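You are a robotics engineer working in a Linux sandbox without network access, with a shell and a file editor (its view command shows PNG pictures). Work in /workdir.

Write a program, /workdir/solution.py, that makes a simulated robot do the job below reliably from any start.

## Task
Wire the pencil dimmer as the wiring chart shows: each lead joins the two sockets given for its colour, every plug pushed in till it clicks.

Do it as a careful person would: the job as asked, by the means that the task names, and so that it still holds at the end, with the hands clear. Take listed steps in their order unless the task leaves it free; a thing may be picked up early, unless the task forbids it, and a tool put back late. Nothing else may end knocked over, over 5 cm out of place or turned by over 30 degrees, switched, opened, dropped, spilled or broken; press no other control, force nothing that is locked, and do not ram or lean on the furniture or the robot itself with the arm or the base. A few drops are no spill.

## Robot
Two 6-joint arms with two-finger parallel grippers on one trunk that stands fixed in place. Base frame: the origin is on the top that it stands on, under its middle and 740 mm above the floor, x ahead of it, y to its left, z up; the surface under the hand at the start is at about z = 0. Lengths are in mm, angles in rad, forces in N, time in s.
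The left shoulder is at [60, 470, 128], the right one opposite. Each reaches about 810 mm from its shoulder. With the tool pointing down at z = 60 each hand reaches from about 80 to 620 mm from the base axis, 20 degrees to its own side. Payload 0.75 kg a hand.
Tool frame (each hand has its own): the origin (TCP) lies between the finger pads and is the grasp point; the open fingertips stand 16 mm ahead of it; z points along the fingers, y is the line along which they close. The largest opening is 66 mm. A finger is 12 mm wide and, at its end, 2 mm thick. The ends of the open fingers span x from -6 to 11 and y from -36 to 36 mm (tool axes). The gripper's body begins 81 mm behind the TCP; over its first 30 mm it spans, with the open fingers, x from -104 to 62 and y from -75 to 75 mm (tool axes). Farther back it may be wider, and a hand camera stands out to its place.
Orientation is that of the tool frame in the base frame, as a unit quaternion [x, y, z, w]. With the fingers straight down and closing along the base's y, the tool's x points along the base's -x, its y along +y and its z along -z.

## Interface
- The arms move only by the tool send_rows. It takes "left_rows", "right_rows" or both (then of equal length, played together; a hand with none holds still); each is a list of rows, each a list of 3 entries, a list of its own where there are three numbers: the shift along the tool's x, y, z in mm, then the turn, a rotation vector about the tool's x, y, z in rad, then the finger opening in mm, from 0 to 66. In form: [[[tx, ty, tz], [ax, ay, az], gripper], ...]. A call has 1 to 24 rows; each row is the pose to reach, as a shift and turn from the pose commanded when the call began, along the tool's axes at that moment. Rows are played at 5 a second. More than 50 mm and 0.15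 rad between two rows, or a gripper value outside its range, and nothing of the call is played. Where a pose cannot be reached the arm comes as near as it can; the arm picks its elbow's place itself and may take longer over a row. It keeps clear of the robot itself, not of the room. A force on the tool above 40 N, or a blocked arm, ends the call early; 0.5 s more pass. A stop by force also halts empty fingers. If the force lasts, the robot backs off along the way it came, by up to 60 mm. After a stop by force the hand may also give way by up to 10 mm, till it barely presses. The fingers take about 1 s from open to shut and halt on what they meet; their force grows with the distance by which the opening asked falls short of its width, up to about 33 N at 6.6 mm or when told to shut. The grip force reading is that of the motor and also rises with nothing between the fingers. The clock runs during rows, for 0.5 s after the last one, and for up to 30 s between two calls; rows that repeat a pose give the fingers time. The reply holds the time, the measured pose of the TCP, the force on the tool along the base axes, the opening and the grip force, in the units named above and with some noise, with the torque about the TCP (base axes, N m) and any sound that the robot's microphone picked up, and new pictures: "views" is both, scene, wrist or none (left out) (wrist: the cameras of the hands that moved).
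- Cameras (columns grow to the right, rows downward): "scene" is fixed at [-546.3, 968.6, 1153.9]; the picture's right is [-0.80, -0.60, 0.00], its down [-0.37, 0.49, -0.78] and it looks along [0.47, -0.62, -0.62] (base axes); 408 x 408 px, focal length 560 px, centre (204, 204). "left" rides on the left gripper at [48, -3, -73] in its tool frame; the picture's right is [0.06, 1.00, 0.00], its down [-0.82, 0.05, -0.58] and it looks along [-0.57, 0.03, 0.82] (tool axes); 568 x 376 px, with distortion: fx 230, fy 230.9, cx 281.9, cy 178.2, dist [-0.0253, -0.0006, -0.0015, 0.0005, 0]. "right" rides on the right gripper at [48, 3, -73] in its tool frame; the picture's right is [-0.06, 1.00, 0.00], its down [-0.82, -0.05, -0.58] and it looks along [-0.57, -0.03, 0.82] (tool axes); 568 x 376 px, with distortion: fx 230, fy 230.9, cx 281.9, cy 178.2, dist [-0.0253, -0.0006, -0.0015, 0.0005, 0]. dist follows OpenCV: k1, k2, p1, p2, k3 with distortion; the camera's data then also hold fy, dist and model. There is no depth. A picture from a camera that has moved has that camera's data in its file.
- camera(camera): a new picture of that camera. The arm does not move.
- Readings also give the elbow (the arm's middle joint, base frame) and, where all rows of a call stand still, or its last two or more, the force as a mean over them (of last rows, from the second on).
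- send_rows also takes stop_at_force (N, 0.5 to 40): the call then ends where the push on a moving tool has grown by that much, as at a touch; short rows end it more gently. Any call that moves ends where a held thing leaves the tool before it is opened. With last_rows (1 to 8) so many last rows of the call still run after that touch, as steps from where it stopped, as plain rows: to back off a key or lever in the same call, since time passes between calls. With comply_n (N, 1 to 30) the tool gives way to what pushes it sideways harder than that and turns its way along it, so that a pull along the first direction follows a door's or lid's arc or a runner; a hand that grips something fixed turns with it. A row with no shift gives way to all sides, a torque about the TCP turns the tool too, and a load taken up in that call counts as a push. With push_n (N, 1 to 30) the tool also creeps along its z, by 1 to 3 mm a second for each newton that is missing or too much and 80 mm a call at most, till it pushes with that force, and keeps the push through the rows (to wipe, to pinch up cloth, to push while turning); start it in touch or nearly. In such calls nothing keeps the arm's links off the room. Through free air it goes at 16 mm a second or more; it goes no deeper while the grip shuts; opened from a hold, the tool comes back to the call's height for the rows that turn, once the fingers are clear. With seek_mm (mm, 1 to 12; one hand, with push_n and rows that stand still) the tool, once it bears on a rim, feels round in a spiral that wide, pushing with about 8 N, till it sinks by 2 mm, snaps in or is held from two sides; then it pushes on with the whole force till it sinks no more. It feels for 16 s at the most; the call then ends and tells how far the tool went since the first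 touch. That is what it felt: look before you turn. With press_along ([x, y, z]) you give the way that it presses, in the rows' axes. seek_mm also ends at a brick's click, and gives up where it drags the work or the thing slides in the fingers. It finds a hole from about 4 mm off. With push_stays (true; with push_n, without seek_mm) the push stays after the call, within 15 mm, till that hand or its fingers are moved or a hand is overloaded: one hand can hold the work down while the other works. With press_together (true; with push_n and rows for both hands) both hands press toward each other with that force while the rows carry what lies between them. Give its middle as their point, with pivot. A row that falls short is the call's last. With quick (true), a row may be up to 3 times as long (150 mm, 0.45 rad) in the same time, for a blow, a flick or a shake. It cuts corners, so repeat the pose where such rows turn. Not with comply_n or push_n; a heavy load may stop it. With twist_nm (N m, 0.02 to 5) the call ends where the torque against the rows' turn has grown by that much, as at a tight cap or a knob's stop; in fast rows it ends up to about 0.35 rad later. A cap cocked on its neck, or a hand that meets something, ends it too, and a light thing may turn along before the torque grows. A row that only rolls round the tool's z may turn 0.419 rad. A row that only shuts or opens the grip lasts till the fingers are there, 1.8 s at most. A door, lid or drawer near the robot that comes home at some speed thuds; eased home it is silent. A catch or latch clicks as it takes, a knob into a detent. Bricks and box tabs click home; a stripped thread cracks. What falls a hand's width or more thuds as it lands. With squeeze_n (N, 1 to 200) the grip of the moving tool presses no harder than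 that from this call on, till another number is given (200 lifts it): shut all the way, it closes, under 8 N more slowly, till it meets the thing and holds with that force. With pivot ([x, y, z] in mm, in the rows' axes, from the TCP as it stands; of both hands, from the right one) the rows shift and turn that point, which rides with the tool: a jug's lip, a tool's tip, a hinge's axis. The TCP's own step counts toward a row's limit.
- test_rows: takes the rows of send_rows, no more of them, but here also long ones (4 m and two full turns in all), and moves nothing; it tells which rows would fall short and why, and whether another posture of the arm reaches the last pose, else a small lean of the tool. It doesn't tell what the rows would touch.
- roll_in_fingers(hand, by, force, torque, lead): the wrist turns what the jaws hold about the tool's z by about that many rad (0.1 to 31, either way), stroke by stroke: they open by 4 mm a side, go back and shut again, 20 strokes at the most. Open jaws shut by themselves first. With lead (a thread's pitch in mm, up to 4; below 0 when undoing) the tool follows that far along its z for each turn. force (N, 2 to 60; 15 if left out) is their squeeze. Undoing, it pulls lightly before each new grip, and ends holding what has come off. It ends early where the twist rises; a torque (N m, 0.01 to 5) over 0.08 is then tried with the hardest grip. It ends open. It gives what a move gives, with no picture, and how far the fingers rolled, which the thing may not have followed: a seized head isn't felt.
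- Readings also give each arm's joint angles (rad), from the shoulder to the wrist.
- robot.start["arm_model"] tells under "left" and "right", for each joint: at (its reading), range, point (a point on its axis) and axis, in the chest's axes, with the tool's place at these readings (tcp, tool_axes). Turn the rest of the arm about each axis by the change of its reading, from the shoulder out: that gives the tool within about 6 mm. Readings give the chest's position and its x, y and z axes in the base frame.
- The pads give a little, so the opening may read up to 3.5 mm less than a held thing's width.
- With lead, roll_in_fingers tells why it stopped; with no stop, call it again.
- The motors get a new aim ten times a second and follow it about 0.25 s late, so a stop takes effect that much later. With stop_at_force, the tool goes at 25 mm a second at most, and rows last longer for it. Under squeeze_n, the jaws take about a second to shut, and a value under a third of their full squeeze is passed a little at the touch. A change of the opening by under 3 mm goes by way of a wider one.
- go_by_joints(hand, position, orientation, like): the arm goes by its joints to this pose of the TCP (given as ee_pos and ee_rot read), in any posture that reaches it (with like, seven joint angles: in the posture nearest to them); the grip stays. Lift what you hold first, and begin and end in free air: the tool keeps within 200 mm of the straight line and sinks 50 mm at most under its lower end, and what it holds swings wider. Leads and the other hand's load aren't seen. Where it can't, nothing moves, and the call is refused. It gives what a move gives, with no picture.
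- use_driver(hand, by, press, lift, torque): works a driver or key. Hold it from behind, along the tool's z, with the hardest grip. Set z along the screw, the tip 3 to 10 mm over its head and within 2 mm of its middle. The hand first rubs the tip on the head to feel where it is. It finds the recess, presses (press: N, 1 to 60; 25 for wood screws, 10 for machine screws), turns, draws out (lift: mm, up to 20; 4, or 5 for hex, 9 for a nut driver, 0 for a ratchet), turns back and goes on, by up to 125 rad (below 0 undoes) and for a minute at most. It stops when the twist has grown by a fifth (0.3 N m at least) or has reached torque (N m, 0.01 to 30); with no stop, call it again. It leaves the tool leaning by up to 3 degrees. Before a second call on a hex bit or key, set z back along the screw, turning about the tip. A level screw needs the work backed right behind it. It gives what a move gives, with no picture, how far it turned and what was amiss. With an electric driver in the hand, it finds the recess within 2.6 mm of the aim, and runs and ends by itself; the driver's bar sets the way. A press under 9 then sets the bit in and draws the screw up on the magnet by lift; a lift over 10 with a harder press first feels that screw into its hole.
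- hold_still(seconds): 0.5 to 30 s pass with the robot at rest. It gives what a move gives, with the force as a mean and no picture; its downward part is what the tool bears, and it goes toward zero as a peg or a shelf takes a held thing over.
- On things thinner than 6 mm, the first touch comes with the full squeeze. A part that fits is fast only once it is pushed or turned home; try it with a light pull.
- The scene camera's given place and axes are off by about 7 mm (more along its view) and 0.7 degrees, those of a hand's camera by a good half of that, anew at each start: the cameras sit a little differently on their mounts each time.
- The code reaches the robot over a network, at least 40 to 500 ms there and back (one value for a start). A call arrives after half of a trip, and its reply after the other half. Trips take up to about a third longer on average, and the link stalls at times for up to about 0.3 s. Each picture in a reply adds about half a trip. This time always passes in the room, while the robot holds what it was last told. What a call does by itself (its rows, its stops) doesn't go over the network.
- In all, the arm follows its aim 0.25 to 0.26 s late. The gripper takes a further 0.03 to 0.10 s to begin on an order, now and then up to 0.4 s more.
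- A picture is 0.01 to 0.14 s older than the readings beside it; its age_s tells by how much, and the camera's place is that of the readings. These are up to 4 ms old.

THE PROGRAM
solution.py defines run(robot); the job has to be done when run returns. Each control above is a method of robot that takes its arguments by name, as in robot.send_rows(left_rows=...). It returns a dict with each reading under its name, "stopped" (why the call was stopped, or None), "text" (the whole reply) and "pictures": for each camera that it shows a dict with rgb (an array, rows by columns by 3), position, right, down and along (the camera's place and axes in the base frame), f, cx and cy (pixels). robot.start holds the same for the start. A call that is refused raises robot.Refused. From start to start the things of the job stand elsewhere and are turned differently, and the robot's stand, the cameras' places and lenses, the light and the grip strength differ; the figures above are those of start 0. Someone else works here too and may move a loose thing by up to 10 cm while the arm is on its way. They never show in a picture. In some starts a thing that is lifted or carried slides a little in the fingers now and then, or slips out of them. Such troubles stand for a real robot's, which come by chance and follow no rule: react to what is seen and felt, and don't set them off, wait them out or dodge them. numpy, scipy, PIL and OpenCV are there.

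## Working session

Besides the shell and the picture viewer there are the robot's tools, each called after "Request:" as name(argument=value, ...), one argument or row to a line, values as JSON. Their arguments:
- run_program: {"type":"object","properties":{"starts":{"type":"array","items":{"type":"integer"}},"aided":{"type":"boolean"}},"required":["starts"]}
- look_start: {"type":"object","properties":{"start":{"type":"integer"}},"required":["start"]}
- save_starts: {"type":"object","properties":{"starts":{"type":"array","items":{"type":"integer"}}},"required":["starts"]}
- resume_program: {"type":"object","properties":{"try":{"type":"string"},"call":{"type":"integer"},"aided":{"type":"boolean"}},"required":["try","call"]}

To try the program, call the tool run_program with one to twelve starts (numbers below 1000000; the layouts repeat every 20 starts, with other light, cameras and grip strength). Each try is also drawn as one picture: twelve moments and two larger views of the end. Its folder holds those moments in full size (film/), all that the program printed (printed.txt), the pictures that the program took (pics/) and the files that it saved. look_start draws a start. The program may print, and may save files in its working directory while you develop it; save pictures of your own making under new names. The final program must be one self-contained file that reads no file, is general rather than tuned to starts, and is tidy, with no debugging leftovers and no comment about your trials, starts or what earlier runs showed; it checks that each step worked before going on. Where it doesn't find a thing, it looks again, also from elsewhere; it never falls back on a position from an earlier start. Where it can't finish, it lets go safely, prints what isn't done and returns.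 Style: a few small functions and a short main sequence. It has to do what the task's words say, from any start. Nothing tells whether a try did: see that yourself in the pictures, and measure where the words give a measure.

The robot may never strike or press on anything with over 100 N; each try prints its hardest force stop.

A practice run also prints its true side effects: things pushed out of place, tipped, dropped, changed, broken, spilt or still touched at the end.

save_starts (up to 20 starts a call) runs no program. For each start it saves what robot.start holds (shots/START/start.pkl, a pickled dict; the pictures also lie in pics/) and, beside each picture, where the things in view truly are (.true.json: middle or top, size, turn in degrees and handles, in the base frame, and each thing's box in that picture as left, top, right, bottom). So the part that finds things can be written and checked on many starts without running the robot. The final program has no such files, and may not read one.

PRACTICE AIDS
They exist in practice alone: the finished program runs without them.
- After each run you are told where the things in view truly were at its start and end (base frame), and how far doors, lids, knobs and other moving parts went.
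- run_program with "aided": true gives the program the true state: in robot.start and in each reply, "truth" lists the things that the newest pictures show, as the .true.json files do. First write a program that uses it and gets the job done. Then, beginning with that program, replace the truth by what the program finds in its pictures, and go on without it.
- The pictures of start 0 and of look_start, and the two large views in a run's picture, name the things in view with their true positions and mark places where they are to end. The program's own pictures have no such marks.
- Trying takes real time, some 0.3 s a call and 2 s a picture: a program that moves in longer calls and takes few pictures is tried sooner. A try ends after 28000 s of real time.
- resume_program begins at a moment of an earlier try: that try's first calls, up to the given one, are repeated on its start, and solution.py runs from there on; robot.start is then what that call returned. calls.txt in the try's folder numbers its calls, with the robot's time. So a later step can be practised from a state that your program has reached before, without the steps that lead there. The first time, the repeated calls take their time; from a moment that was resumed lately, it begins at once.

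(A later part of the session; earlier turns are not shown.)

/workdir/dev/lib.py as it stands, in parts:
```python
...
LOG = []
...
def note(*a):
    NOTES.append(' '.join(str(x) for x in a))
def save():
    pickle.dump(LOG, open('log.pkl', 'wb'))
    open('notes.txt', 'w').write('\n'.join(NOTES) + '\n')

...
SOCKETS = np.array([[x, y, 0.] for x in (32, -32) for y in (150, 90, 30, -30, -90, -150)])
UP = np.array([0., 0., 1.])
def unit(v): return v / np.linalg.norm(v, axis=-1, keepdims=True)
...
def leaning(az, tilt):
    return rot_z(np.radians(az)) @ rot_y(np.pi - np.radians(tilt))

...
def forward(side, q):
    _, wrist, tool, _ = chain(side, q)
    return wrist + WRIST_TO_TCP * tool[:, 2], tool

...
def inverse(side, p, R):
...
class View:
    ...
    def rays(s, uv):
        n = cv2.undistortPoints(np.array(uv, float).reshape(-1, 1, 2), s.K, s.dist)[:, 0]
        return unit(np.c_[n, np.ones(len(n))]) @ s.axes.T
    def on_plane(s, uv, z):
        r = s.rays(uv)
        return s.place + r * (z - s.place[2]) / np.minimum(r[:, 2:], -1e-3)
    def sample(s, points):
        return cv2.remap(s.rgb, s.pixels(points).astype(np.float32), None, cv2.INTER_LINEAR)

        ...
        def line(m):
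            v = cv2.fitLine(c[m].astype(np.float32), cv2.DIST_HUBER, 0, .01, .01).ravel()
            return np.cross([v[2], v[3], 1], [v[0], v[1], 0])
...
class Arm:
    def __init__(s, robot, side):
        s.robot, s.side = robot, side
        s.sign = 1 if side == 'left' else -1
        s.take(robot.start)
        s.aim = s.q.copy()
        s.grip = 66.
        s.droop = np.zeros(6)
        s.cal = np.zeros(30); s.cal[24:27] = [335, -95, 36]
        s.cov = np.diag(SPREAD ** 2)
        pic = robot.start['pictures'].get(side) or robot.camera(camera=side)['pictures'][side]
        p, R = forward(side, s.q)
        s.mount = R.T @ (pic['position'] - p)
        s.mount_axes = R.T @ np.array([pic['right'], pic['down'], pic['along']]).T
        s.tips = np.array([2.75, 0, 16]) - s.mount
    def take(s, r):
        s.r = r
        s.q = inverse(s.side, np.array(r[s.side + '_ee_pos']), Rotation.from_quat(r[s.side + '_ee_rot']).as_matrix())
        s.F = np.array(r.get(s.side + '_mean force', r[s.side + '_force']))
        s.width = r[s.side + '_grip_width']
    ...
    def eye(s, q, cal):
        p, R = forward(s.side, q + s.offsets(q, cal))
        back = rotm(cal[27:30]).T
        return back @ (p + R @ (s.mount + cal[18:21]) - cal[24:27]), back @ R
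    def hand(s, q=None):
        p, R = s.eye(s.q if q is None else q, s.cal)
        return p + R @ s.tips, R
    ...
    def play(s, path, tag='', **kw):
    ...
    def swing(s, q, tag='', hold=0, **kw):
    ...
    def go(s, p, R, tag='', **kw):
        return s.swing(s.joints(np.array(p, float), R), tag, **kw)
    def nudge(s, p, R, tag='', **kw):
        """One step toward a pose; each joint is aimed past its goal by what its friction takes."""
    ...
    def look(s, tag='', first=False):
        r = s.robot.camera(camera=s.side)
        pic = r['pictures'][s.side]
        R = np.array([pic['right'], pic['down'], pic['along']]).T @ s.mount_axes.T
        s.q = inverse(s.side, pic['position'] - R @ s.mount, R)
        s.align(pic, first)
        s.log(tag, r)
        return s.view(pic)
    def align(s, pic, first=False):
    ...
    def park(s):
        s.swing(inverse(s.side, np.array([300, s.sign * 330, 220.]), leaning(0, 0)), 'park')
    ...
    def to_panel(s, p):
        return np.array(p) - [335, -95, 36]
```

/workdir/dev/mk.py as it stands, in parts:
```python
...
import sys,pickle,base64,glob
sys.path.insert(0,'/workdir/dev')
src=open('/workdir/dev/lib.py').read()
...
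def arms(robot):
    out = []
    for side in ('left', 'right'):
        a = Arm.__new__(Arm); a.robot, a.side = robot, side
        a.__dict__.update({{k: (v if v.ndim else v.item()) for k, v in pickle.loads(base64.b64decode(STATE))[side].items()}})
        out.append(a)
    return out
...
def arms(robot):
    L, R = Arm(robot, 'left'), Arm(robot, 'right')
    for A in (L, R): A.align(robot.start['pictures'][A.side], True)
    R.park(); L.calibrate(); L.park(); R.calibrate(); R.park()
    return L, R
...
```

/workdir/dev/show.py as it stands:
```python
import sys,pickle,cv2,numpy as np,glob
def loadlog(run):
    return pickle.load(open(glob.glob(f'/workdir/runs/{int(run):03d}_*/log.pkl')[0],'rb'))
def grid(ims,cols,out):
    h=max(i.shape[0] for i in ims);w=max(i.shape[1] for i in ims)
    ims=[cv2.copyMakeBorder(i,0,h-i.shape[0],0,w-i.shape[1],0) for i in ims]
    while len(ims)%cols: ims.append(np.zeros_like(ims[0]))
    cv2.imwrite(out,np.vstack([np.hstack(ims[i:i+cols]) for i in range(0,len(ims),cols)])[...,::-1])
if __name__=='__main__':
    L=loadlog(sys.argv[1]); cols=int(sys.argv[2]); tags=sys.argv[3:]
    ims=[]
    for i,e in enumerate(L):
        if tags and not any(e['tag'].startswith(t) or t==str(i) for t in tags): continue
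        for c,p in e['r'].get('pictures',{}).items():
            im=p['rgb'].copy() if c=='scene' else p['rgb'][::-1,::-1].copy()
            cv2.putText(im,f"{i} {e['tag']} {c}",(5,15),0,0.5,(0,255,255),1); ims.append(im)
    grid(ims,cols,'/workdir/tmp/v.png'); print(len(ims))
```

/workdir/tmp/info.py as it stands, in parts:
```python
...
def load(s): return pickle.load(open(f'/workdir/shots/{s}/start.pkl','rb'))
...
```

```bash
cd /workdir; cat runs/008*/notes.txt | cut -c1-420; python3 dev/show.py 8 3 above obs push back; tail -2 runs/008*/calls.txt
```

```text
0 z18 r 107.8 hand [ -31.5  -149.2    43.93] lag [-8. 14.  7.  3. -7. -9.] F [-1.5  3.   6.4] w 10.9
1 z12 r 108.7 hand [ -31.69 -149.94   36.48] lag [-7. 12.  9. -6. -7.  0.] F [-2.4 -0.8  4.1] w 10.9
2 z7 r 109.6 hand [ -30.28 -150.17   32.15] lag [-2. 13. 12. -9. -5.  7.] F [-2.2  3.2  7.6] w 10.9
3 z3 r 110.5 hand [ -29.79 -150.92   28.34] lag [ 2. 13.  7.  6. -8. -6.] F [1.3 1.9 6.8] w 10.9
4 z0 r 111.3 hand [ -31.41 -149.06   24.32] lag [ 1. 13.  1.  3. -0.  4.] F [-2.3 -1.3  4.8] w 10.9
5 z-3 r 112.2 hand [ -30.65 -150.85   22.97] lag [-1. 17.  6.  2.  4. -2.] F [0.5 3.2 5.8] w 10.9
  align right 3 [ 5 10 11] px 0.85 -> 0.03 moved [-0.    0.51  0.16] [-0.01 -0.03  0.19]
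7 z-8 r 113.5 hand [ -30.35 -149.88   17.91] lag [ 0. 15.  5.  1. -9.  1.] F [-1.4 -1.1  7.9] w 10.9
   truth [([303.0, -245.0, 55.0], 0), ([363.0, -297.0, 26.0], 59)]
8 z-14 r 114.4 hand [ -30.46 -149.88   13.57] lag [ -4.  22.   7.   2. -10.   2.] F [-6.9  0.4 13.8] w 10.9
   truth [([303.0, -245.0, 50.0], 0), ([363.0, -297.0, 26.0], 60)]
9 z-20 r 115.2 hand [ -30.48 -149.92    8.81] lag [ -6.  26.   6.   1. -11.   5.] F [-8.3 -0.4 16.7] w 10.9 heard: snap
   truth [([303.0, -245.0, 46.0], 0), ([363.0, -298.0, 26.0], 60)]
10 z-26 r 116.1 hand [ -29.33 -149.46    8.62] lag [ -6.  43.   7.  -0. -17.  15.] F [-13.5  -6.9  26.8] w 10.9
   truth [([304.0, -245.0, 46.0], 1), ([362.0, -300.0, 21.0], 71)]
11 z-32 r 117.2 hand [ -28.49 -149.32    8.21] lag [0. 0. 0. 0. 0. 0.] F [-0.3 -4.1  0. ] w 10.9 stopped in row 1 (right hand): the force on the tool passed its limit at 40 N (the readings are from after the stop); the commanded pose is now the measured one
   truth [([305.0, -245.0, 46.0], 2), ([362.0, -299.0, 21.0], 71)]
  align right 1 [11] px 0.40 -> 0.01 moved [0.08 0.15 0.17] [ 0.02 -0.03  0.01]
13 out-10 r 118.4 hand [ -30.45 -149.91    9.6 ] lag [ -0. -29.  -7.  11.  11. -13.] F [  7.    5.2 -19.2] w 10.9
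14 out-4 r 119.2 hand [ -30.72 -150.22   18.06] lag [  3. -21.  -6.   1.   5. -11.] F [  3.7   0.  -12.8] w 10.9
15 out2 r 120.1 hand [ -31.25 -151.74   24.24] lag [  2. -18.  -8.  -0.   0. -11.] F [  1.7  -1.5 -10.6] w 10.9 heard: pop
16 out8 r 121.0 hand [ -30.92 -150.39   30.13] lag [ -1. -21.  -6.   3.   1. -10.] F [ -0.3  -1.7 -10.2] w 10.9
17 out16 r 121.9 hand [ -31.92 -150.28   37.76] lag [ -1. -17.  -8.  -4.   8.  -3.] F [-0.5 -1.2 -9.9] w 10.9
18 out24 r 122.7 hand [ -31.51 -150.69   46.11] lag [  2. -16.  -8.  -4.   6.  -2.] F [ 0.2 -1.3 -9.6] w 10.9
19 z12 r 123.7 hand [ -28.67 -149.38   33.24] lag [-3.  7.  5. -5. -2. -8.] F [-1.2  3.5  5.9] w 10.9
20 z7 r 124.6 hand [ -27.94 -148.95   30.27] lag [ 6. 10.  6. -7.  0. -2.] F [0.9 1.8 5.7] w 10.9
21 z3 r 125.5 hand [ -27.46 -148.99   26.85] lag [  4.   5.  10. -10.  -7.   5.] F [0.4 0.6 5.6] w 10.9
22 z1 r 126.3 hand [ -27.95 -149.22   25.32] lag [ 6.  4.  2. -2.  1. -2.] F [2.2 5.  3. ] w 10.9
23 seek r 135.3 hand [ -29.91 -150.32    8.11] lag [0. 0. 0. 0. 0. 0.] F [-0.28  2.95 13.32] w 10.9 the right tool went since the first touch: [-2.8, -3.1, -16.2] heard: snap stopped in row 2 (right hand): it sank and bears again, or is held from two sides; the commanded pose is now the measured one
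   truth [([303.0, -246.0, 46.0], 3), ([361.0, -300.0, 22.0], 71)]
  align right 2 [10 11] px 0.50 -> 0.10 moved [0.21 0.19 0.17] [ 0.01 -0.05 -0.04]
  align left 4 [ 4  5 10 11] px 0.31 -> 0.16 moved [-0.21  0.38  0.55] [0.03 0.13 0.1 ]
26 relax r 136.8 hand [ -29.69 -150.23    8.38] lag [-2.  1.  2. -7. -2.  5.] F [0.2 0.9 0.6] w 10.9
27 open r 137.9 hand [ -29.38 -149.66    8.7 ] lag [-2.  2. -0.  3. -0. -7.] F [-0.3   4.29  0.61] w 29.6
28 back r 139.8 hand [ -90.77 -152.54   71.57] lag [  2. -15. -10.   1.   6. -11.] F [ 1.31 -0.83 -8.83] w 29.6
   truth [([303.0, -245.0, 46.0], 1), ([361.0, -300.0, 22.0], 71)]
  align left 4 [ 4  5 10 11] px 0.17 -> 0.07 moved [-0.19  0.21  0.39] [0.02 0.06 0.06]
7
120 139.8 s send_rows
121 140.2 s camera
```

```bash
cd /workdir && cat >> dev/show.py <<'E'
def arm_of(e,lib):
    a=lib.Arm.__new__(lib.Arm); a.side=e['side']
    a.__dict__.update({k:(v.copy() if v.ndim else v.item()) for k,v in e['state'].items()})
    return a
E
cat > dev/geo2.py <<'E'
import sys; sys.path.insert(0,'/workdir/dev')
from show import *
import lib
from lib import *
L6=loadlog(6);L3=loadlog(3)
A={e['side']:arm_of(e,lib) for e in L6}
def view(e,side):
    a=A[side];pic=e['r']['pictures'][side]
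    R=np.array([pic['right'],pic['down'],pic['along']]).T@a.mount_axes.T
    a.q=inverse(side,pic['position']-R@a.mount,R);a.align(pic);return a.view(pic)
def rect(v,o,ex,ey,xr,yr,s,step=20):
    Y,X=np.mgrid[yr[0]:yr[1]:1/s,xr[0]:xr[1]:1/s]
    im=v.sample(o+X[...,None]*np.array(ex)+Y[...,None]*np.array(ey));im=(255*(im/255.)**.7).astype(np.uint8);g=im.copy()
    for x in range(xr[0],xr[1],step): cv2.line(g,(int((x-xr[0])*s),0),(int((x-xr[0])*s),9999),(0,255,255),1)
    for y in range(yr[0],yr[1],step): cv2.line(g,(0,int((y-yr[0])*s)),(9999,int((y-yr[0])*s)),(0,255,255),1)
    im=cv2.addWeighted(im,.7,g,.3,0)
    for x in range(xr[0],xr[1],step*2): cv2.putText(im,str(x),(int((x-xr[0])*s),10),0,.35,(255,0,0))
    for y in range(yr[0],yr[1],step): cv2.putText(im,str(y),(0,int((y-yr[0])*s)),0,.35,(255,0,0))
    return im
ims=[]
A['right'].take(L3[15]['r']);p,R=A['right'].hand()
ims.append(rect(view(L3[16],'left'),p+R[:,1]*15,R[:,0],R[:,2],(-120,80),(-160,20),2.5))
A['right'].take(L3[18]['r']);p,R=A['right'].hand()
ims.append(rect(view(L3[18],'left'),p+R[:,1]*10,R[:,0],R[:,2],(-120,80),(-160,20),2.5))
A['right'].take(L3[19]['r']);p,R=A['right'].hand()
ims.append(rect(view(L3[20],'left'),p-R[:,0]*15,R[:,1],R[:,2],(-100,100),(-160,20),2.5))
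ims.append(rect(view(L3[5],'left'),np.array([0,180,0]),[1,0,0],[0,0,-1],(60,320),(-180,60),1.9))
ims.append(rect(view(L3[10],'right'),np.array([0,180,0]),[1,0,0],[0,0,-1],(60,320),(-180,60),1.9))
ims.append(rect(view(L3[3],'right'),np.array([0,0,-30]),[0,-1,0],[-1,0,0],(-240,480),(-280,160),.7,40))
grid(ims,3,'tmp/v.png')
E
python3 dev/geo2.py
```

```text
(no output)
```

View /workdir/tmp/v.png

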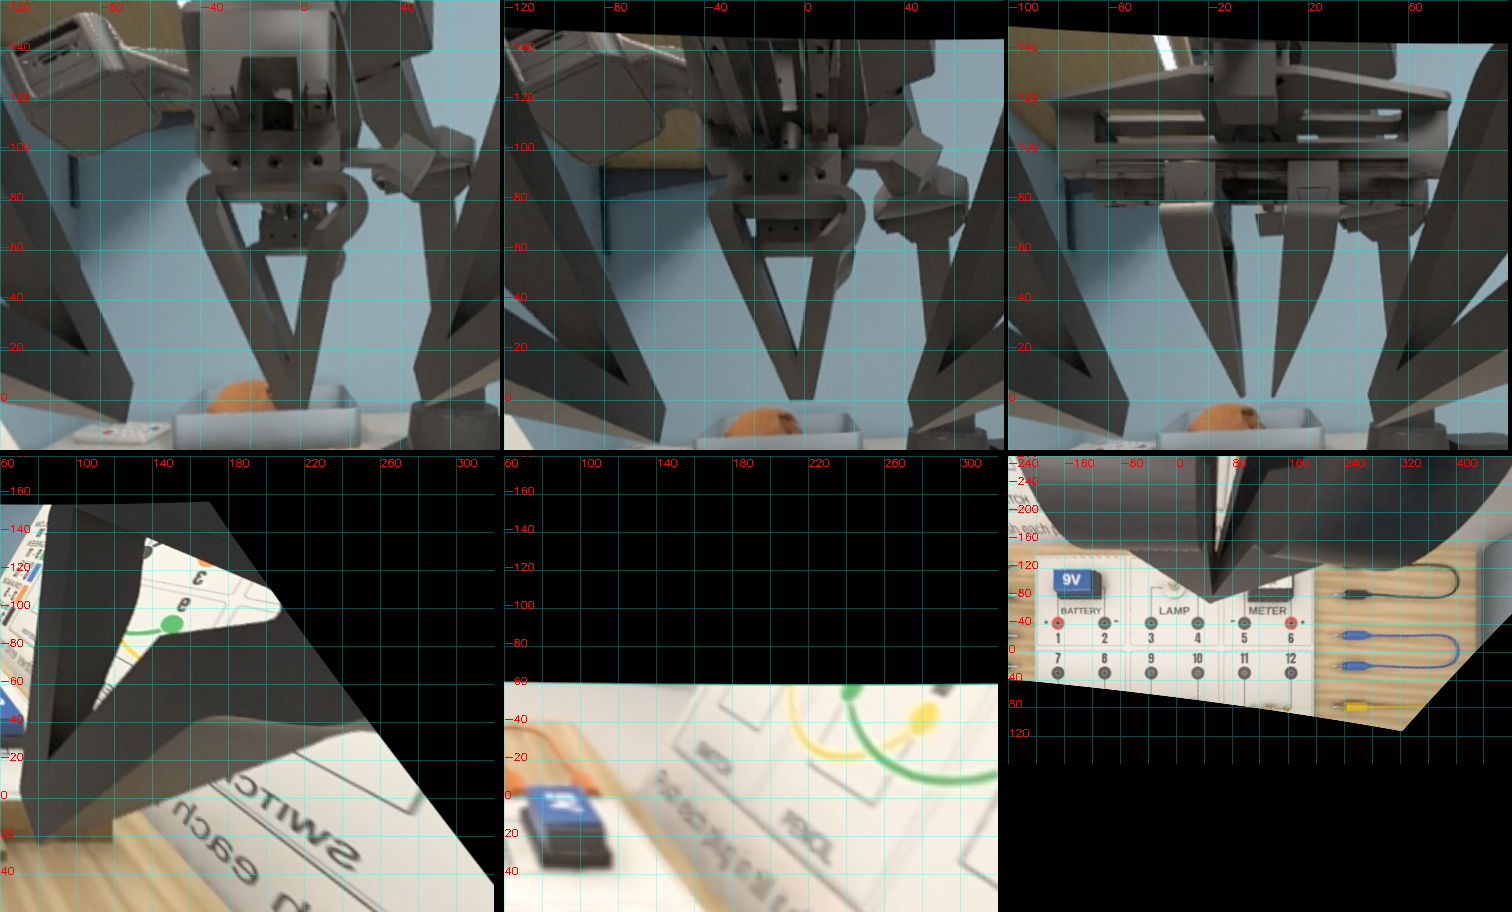

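```bash
cd /workdir && cat > dev/geo3.py <<'E'
exec(open('dev/geo2.py').read().split('ims=[]')[0])
from scipy.optimize import minimize
st=pickle.load(open('shots/0/start.pkl','rb'))
V=[view({'r':st},'left'),view({'r':st},'right'),view(L3[9],'right')]+[view(e,e['side']) for e in L6 if e['tag']=='cal' and e['r'].get('pictures')][2::5]
fl=lambda u,v:[567-u,375-v]
def tri(obs):
    M=np.zeros((3,3));b=np.zeros(3)
    for v,uv in obs:
        r=v.rays([uv])[0];P=np.eye(3)-np.outer(r,r);M+=P;b+=P@v.place
    return np.linalg.solve(M,b)
print('9',tri([(V[0],fl(350,128)),(V[2],fl(178,69))]),'3',tri([(V[0],fl(357,81)),(V[2],fl(173,26))]),'12',tri([(V[1],fl(271,127)),(V[2],fl(292,59))]),'6',tri([(V[1],fl(267,82)),(V[2],fl(288,18))]))
v=view(L3[14],'left');print('bin',v.on_plane([fl(234,260),fl(326,267)],-30),tri([(v,fl(229,238)),(view(L3[5],'left'),fl(253,72))]),tri([(v,fl(330,243)),(view(L3[5],'left'),fl(348,78))]))
print('tray',V[0].on_plane([fl(98,240),fl(25,375)],0),V[0].on_plane([fl(98,240),fl(25,375)],20))
def cost(x):
    ey=np.array([np.sin(x[1]),0,np.cos(x[1])]);Y,X=np.mgrid[20:160:2,-120:60:2]
    P=np.array([x[0],0,0])+X[...,None]*np.array([0,1,0])+Y[...,None]*ey
    a=[cv2.GaussianBlur(v.sample(P).astype(np.float32),(0,0),1.5) for v in V];a=[(i-i.mean(2,keepdims=True)) for i in a]
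    return -sum((a[i]*a[j]).sum() for i in range(len(a)) for j in range(i))
best=min((cost((x,t)),x,t) for x in range(150,230,3) for t in np.arange(.1,.8,.03));x=minimize(cost,best[1:],method='Nelder-Mead').x;print(x)
ey=np.array([np.sin(x[1]),0,np.cos(x[1])])
grid([rect(v,np.array([x[0],0,0]),[0,-1,0],-ey,(-240,240),(-300,60),1.2) for v in V[2:]],3,'tmp/v.png')
E
python3 dev/geo3.py
```

```text
9 [211.22 120.36  72.58] 3 [238.19 120.01 121.83] 12 [208.91 -37.09  73.5 ] 6 [237.7  -37.43 121.89]
bin [[ 128.82 -414.55  -30.  ]
 [-135.85 -420.84  -30.  ]] [ 119.04 -304.53   59.31] [-129.03 -370.36   49.58]
tray [[ 60.19 429.96   0.  ]
 [-77.98 427.06   0.  ]] [[ 52.42 411.48  20.  ]
 [-75.3  408.79  20.  ]]
[185.15   0.41]
```

View /workdir/tmp/v.png

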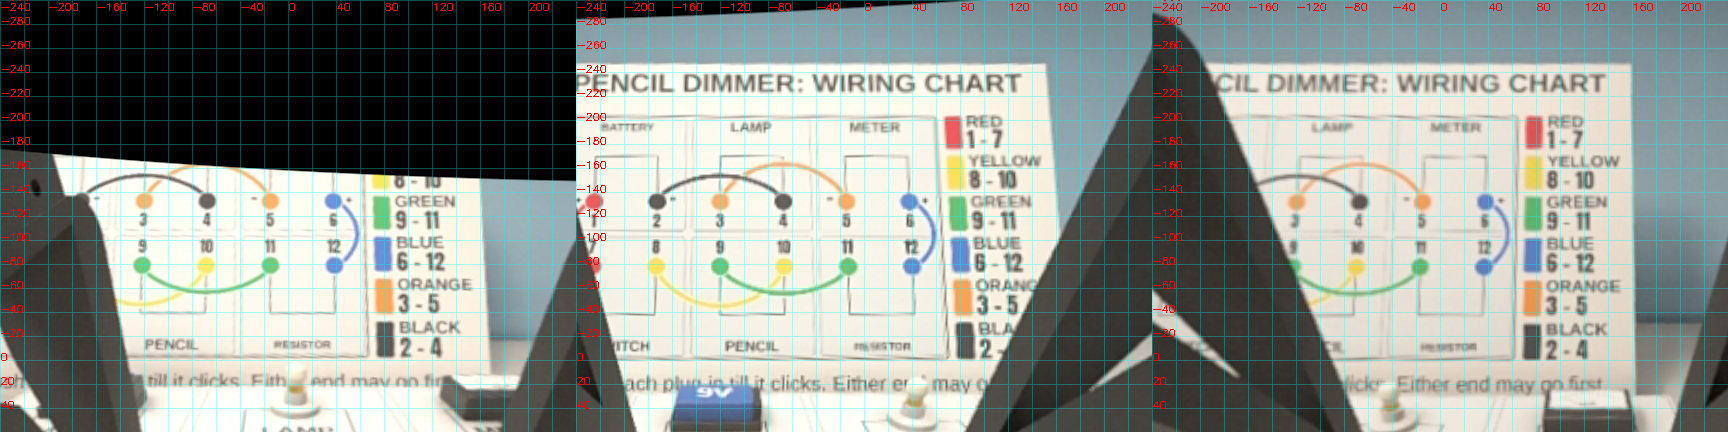

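```bash
cd /workdir && cat > dev/aid.py <<'E'
def true_plugs(A, colour, r=None):
    tr = (r or A.r)['truth']
    lead = [t for t in tr if t['name'] == colour + ' patch lead']
    out = []
    for t in tr:
        if t['name'] == colour + ' banana plug' and lead:
            c = np.array(t['centre']); k = np.array(lead[0]['corners'])
            tail = k[np.argmin(abs(np.linalg.norm(k - c, axis=1) - 28))]
            out.append((A.to_panel(c), unit(c - tail), t['tilt']))
    return out, (A.to_panel(lead[0]['centre']), lead[0]['top_z'] - 36) if lead else None
def grasp_frame(axis, alpha, side):
    side = unit(side - axis * (side @ axis)); a = np.radians(alpha)
    z = np.cos(a) * axis - np.sin(a) * side; x = np.sin(a) * axis + np.cos(a) * side
    return np.column_stack([x, np.cross(z, x), z])
def pick(A, c, ax, alpha=48):
    c, ax = np.array(c, float), np.array(ax, float)
    R = grasp_frame(ax, alpha, UP); p = c - ax * 1 - UP * .5
    A.grip = 30
    A.go(p + UP * 110, grasp_frame(ax, 70, UP), 'pre')
    A.go(p + UP * 40, R, 'hover'); A.look('hover')
    for z in (20, 8, 2, 0): A.nudge(p + UP * z, R, 'down')
    A.grip = 0; A.play([A.aim], 'shut')
    h, Rh = A.hand()
    A.pin = Rh.T @ (c + 25.5 * ax - h) * [1, 0, 1]; A.axis = unit(Rh.T @ ax * [1, 0, 1])
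    A.go(p + UP * 60, R, 'lift')
    return R
def upright(A, az):
    return leaning(az, np.degrees(np.arctan2(A.axis[0], A.axis[2])))
def insert(A, n, az):
    R = upright(A, az); p = SOCKETS[n - 1] - R @ A.pin
    A.go(p + UP * 25, R, 'over'); A.look('over')
    for z in (14, 8, 3, 0, -3, -8): A.nudge(p + UP * z, R, f'z{z}')
    dr = A.droop.copy()
    if A.hand()[0][2] > p[2] - 3:
        A.play([A.aim] * 2, 'seek', seek_mm=6, push_n=16, press_along=(forward(A.side, A.aim)[1].T @ -UP).tolist())
    else:
        for z in (-14, -20, -24):
            r = A.nudge(p + UP * z, R, f'z{z}'); A.droop = dr.copy()
            if 'snap' in r['text']: break
    A.swing(A.q, 'relax'); A.grip = 30; A.play([A.aim], 'open')
    A.go(p - R[:, 2] * 80, R, 'back')
E
cat > dev/e5.py <<'E'
def run(robot):
    L, R = arms(robot)
    def T(A, c, tag='obs'):
        A.look(tag); note('TRUTH', tag, *true_plugs(A, c, LOG[-1]['r']))
    try:
        L.go([-120, 130, 150], leaning(-65, 35), 'obs')
        Rp = pick(R, [77, -241.4, -18], [0, 1, 0])
        R.go([60, -241, 220], Rp, 'high'); T(L, 'black')
        R.go([-20, -150, 230], leaning(-20, 0), 'high'); T(L, 'black')
        R.go([0, -60, 230], leaning(40, 48), 'high'); T(L, 'black')
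        for k in range(4): T(L, 'black', 'x')
        R.go([0, -60, 230], leaning(40, 20), 'high'); T(L, 'black')
        R.go([0, -60, 230], leaning(40, 65), 'high'); T(L, 'black')
        R.go([32, -30, 200], leaning(20, 48), 'high'); T(L, 'black')
        R.go([32, -30, 110], leaning(20, 48), 'high'); T(L, 'black')
        insert(R, 4, 20); T(L, 'black')
        R.go([-100, -220, 150], leaning(0, 0), 'up')
        Rp = pick(R, [-21, -241.4, -18], [0, 1, 0])
        R.go([-32, -200, 80], leaning(-80, 0), 'turn')
        R.go([-32, -150, 70], leaning(-70, 48), 'turn')
        insert(R, 12, -70); R.park(); T(L, 'blue')
        R.go([-120, -60, 150], leaning(65, 25), 'obs', )
        R.grip = 66; R.play([R.aim], 'open')
        L.park()
        Rp = pick(L, [-77, 241.4, -18], [0, -1, 0])
        L.go([-32, 200, 80], leaning(40, 0), 'turn')
        L.go([32, 150, 70], leaning(10, 48), 'turn'); T(R, 'red')
        insert(L, 1, 10); T(R, 'red')
    finally:
        save()
E
python3 dev/mk.py aid.py,e5.py
```

```text
(no output)
```

Request:
run_program(
  starts=[0],
  aided=true,
)

```text
start 0: the program ran to its end; ended at 159 s after 121 calls; force stops 0; side effects: none; picture: runs/009_start0/film.png
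truly, at the start (base frame, mm): red patch lead middle [237.0, 240.0, 15.0]; red banana plug middle [216.0, 146.0, 18.0], turned 178.0 degrees; red banana plug middle [258.0, 146.0, 18.0], turned 178.0 degrees; yellow patch lead middle [237.0, -430.0, 15.0]; yellow banana plug middle [216.0, -336.0, 18.0], turned 178.0 degrees; yellow banana plug middle [258.0, -336.0, 18.0], turned 178.0 degrees; green patch lead middle [335.0, 240.0, 15.0]; green banana plug middle [314.0, 146.0, 18.0], turned 178.0 degrees; green banana plug middle [356.0, 146.0, 18.0], turned 178.0 degrees; blue patch lead middle [335.0, -430.0, 15.0]; blue banana plug middle [314.0, -336.0, 18.0], turned 178.0 degrees; blue banana plug middle [356.0, -336.0, 18.0], turned 178.0 degrees; orange patch lead middle [433.0, 240.0, 15.0]; orange banana plug middle [412.0, 146.0, 18.0], turned 178.0 degrees; orange banana plug middle [454.0, 146.0, 18.0], turned 178.0 degrees; black patch lead middle [433.0, -430.0, 15.0]
truly, at the end (base frame, mm): red patch lead middle [371.0, 113.0, 46.0]; red banana plug middle [253.0, 135.0, 19.0], turned 86.0 degrees; red banana plug middle [367.0, 55.0, 46.0], turned -171.0 degrees; yellow patch lead middle [237.0, -430.0, 15.0]; yellow banana plug middle [216.0, -336.0, 18.0], turned 175.0 degrees; green patch lead middle [335.0, 240.0, 15.0]; green banana plug middle [314.0, 147.0, 18.0], turned -172.0 degrees; green banana plug middle [356.0, 147.0, 18.0], turned -178.0 degrees; blue patch lead middle [265.0, -304.0, 57.0]; blue banana plug middle [303.0, -245.0, 46.0], turned -71.0 degrees; blue banana plug middle [354.0, -316.0, 18.0], turned 107.0 degrees; orange patch lead middle [433.0, 240.0, 15.0]; orange banana plug middle [412.0, 147.0, 18.0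], turned -178.0 degrees; orange banana plug middle [454.0, 147.0, 18.0], turned -178.0 degrees; black patch lead middle [430.0, -159.0, 70.0]; black banana plug middle [367.0, -125.0, 51.0], turned 20.0 degrees
```

```bash
cd /workdir; grep -E "TRUTH|heard|stopped|reach|shut|LIMIT|leant" runs/009*/notes.txt | sed 's/array//g;s/  */ /g' | cut -c1-250; python3 dev/show.py 9 3 obs
```

```text
31 shut r 52.1 hand [ 78.11 -242.54 -18.49] lag [ 3. 3. -6. -11. -11. 8.] F [-11.15 -0.2 3.08] w 10.9
TRUTH obs [(([ 60., -240., 211.]), ([0.11, 0.66, 0.74]), 91), (([ 121., -240., -10.]), ([ 0.42, 0.76, -0.49]), 59)] (([ 67., -303., 106.]), 210.0)
TRUTH obs [(([ -21., -154., 231.]), ([-0.68, 0.27, -0.68]), 48), (([ 92., -206., 1.]), ([ 0.27, -0.11, -0.96]), 18)] (([ 48., -194., 153.]), 256.0)
TRUTH obs [(([ 4., -61., 225.]), ([ 0., 0., -1.]), 1), (([ 69., -151., 22.]), ([ 0.07, -0.52, -0.85]), 31)] (([ 45., -96., 168.]), 268.0)
TRUTH x [(([ 3., -61., 225.]), ([-0.04, 0. , -1. ]), 1), (([ 69., -151., 22.]), ([ 0.07, -0.52, -0.85]), 31)] (([ 44., -96., 168.]), 268.0)
TRUTH x [(([ 3., -61., 225.]), ([-0.04, 0. , -1. ]), 1), (([ 69., -151., 22.]), ([ 0.07, -0.52, -0.85]), 31)] (([ 44., -96., 168.]), 268.0)
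TRUTH x [(([ 3., -61., 225.]), ([-0.04, 0. , -1. ]), 1), (([ 69., -151., 22.]), ([ 0.07, -0.52, -0.85]), 31)] (([ 44., -96., 168.]), 268.0)
TRUTH x [(([ 3., -61., 225.]), ([-0.04, 0. , -1. ]), 1), (([ 69., -151., 22.]), ([ 0.07, -0.52, -0.85]), 31)] (([ 44., -96., 168.]), 268.0)
TRUTH obs [(([ -2., -63., 231.]), ([-0.37, -0.29, -0.88]), 28), (([ 69., -150., 22.]), ([ 0.08, -0.54, -0.84]), 33)] (([ 48., -91., 167.]), 267.0)
TRUTH obs [(([ 3., -62., 227.]), ([ 0.19, 0.19, -0.96]), 16), (([ 67., -150., 23.]), ([ 0.11, -0.46, -0.88]), 29)] (([ 38., -102., 170.]), 269.0)
TRUTH obs [(([ 32., -35., 201.]), ([ 0., 0., -1.]), 0), (([ 70., -154., 18.]), ([-0.15, -0.72, -0.68]), 48)] (([ 68., -86., 152.]), 244.0)
TRUTH obs [(([ 33., -30., 114.]), ([ 0.03, 0. , -1. ]), 1), (([ 74., -171., 7.]), ([-0.38, -0.91, -0.19]), 81)] (([ 94., -75., 91.]), 157.0)
59 seek r 83.7 hand [ 34.22 -28.44 14.03] lag [0. 0. 0. 0. 0. 0.] F [-4.56 -2.62 13.95] w 10.9 the right tool went since the first touch: [1.3, 0.2, -11.2] stopped in row 2 (right hand): it sank and bears again, or is held from two sides; the command
TRUTH obs [] (([ 95., -64., 34.]), 59.0)
72 shut r 100.1 hand [ -20.8 -242.13 -18.81] lag [ 3. -13. 2. -8. -13. 7.] F [-0.65 0.57 -0.71] w 10.9
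85 z-20 r 114.0 hand [ -31.7 -151.18 10.07] lag [ 0. 24. 4. 2. -12. 9.] F [-1.2 3.1 14.2] w 10.9 heard: snap
TRUTH obs [(([ -32., -150., 10.]), ([ 0., 0., -1.]), 1), (([ 19., -221., -18.]), ([0.95, 0.3 , 0. ]), 90)] (([ -70., -209., 21.]), 57.0)
101 shut l 139.1 hand [-76.42 241.83 -15.66] lag [ -4. 28. 4. -12. -16. 19.] F [0.58 0.49 5.65] w 10.5
TRUTH obs [(([-84., 233., -16.]), ([-0.97, 0.11, -0.22]), 77), (([ 34., 153., 78.]), ([-0.04, -0.04, -1. ]), 1)] (([ 30., 208., 53.]), 124.0)
116 z-24 l 155.1 hand [ 29.93 149.46 10.4 ] lag [ 5. 40. 5. -10. -21. -11.] F [-3.7 -3.4 16.5] w 10.5 heard: snap
TRUTH obs [(([-82., 230., -17.]), ([-0.99, 0.11, -0.04]), 86), (([ 32., 150., 10.]), ([-0.04, 0. , -1. ]), 1)] (([ 36., 208., 10.]), 56.0)
11
```

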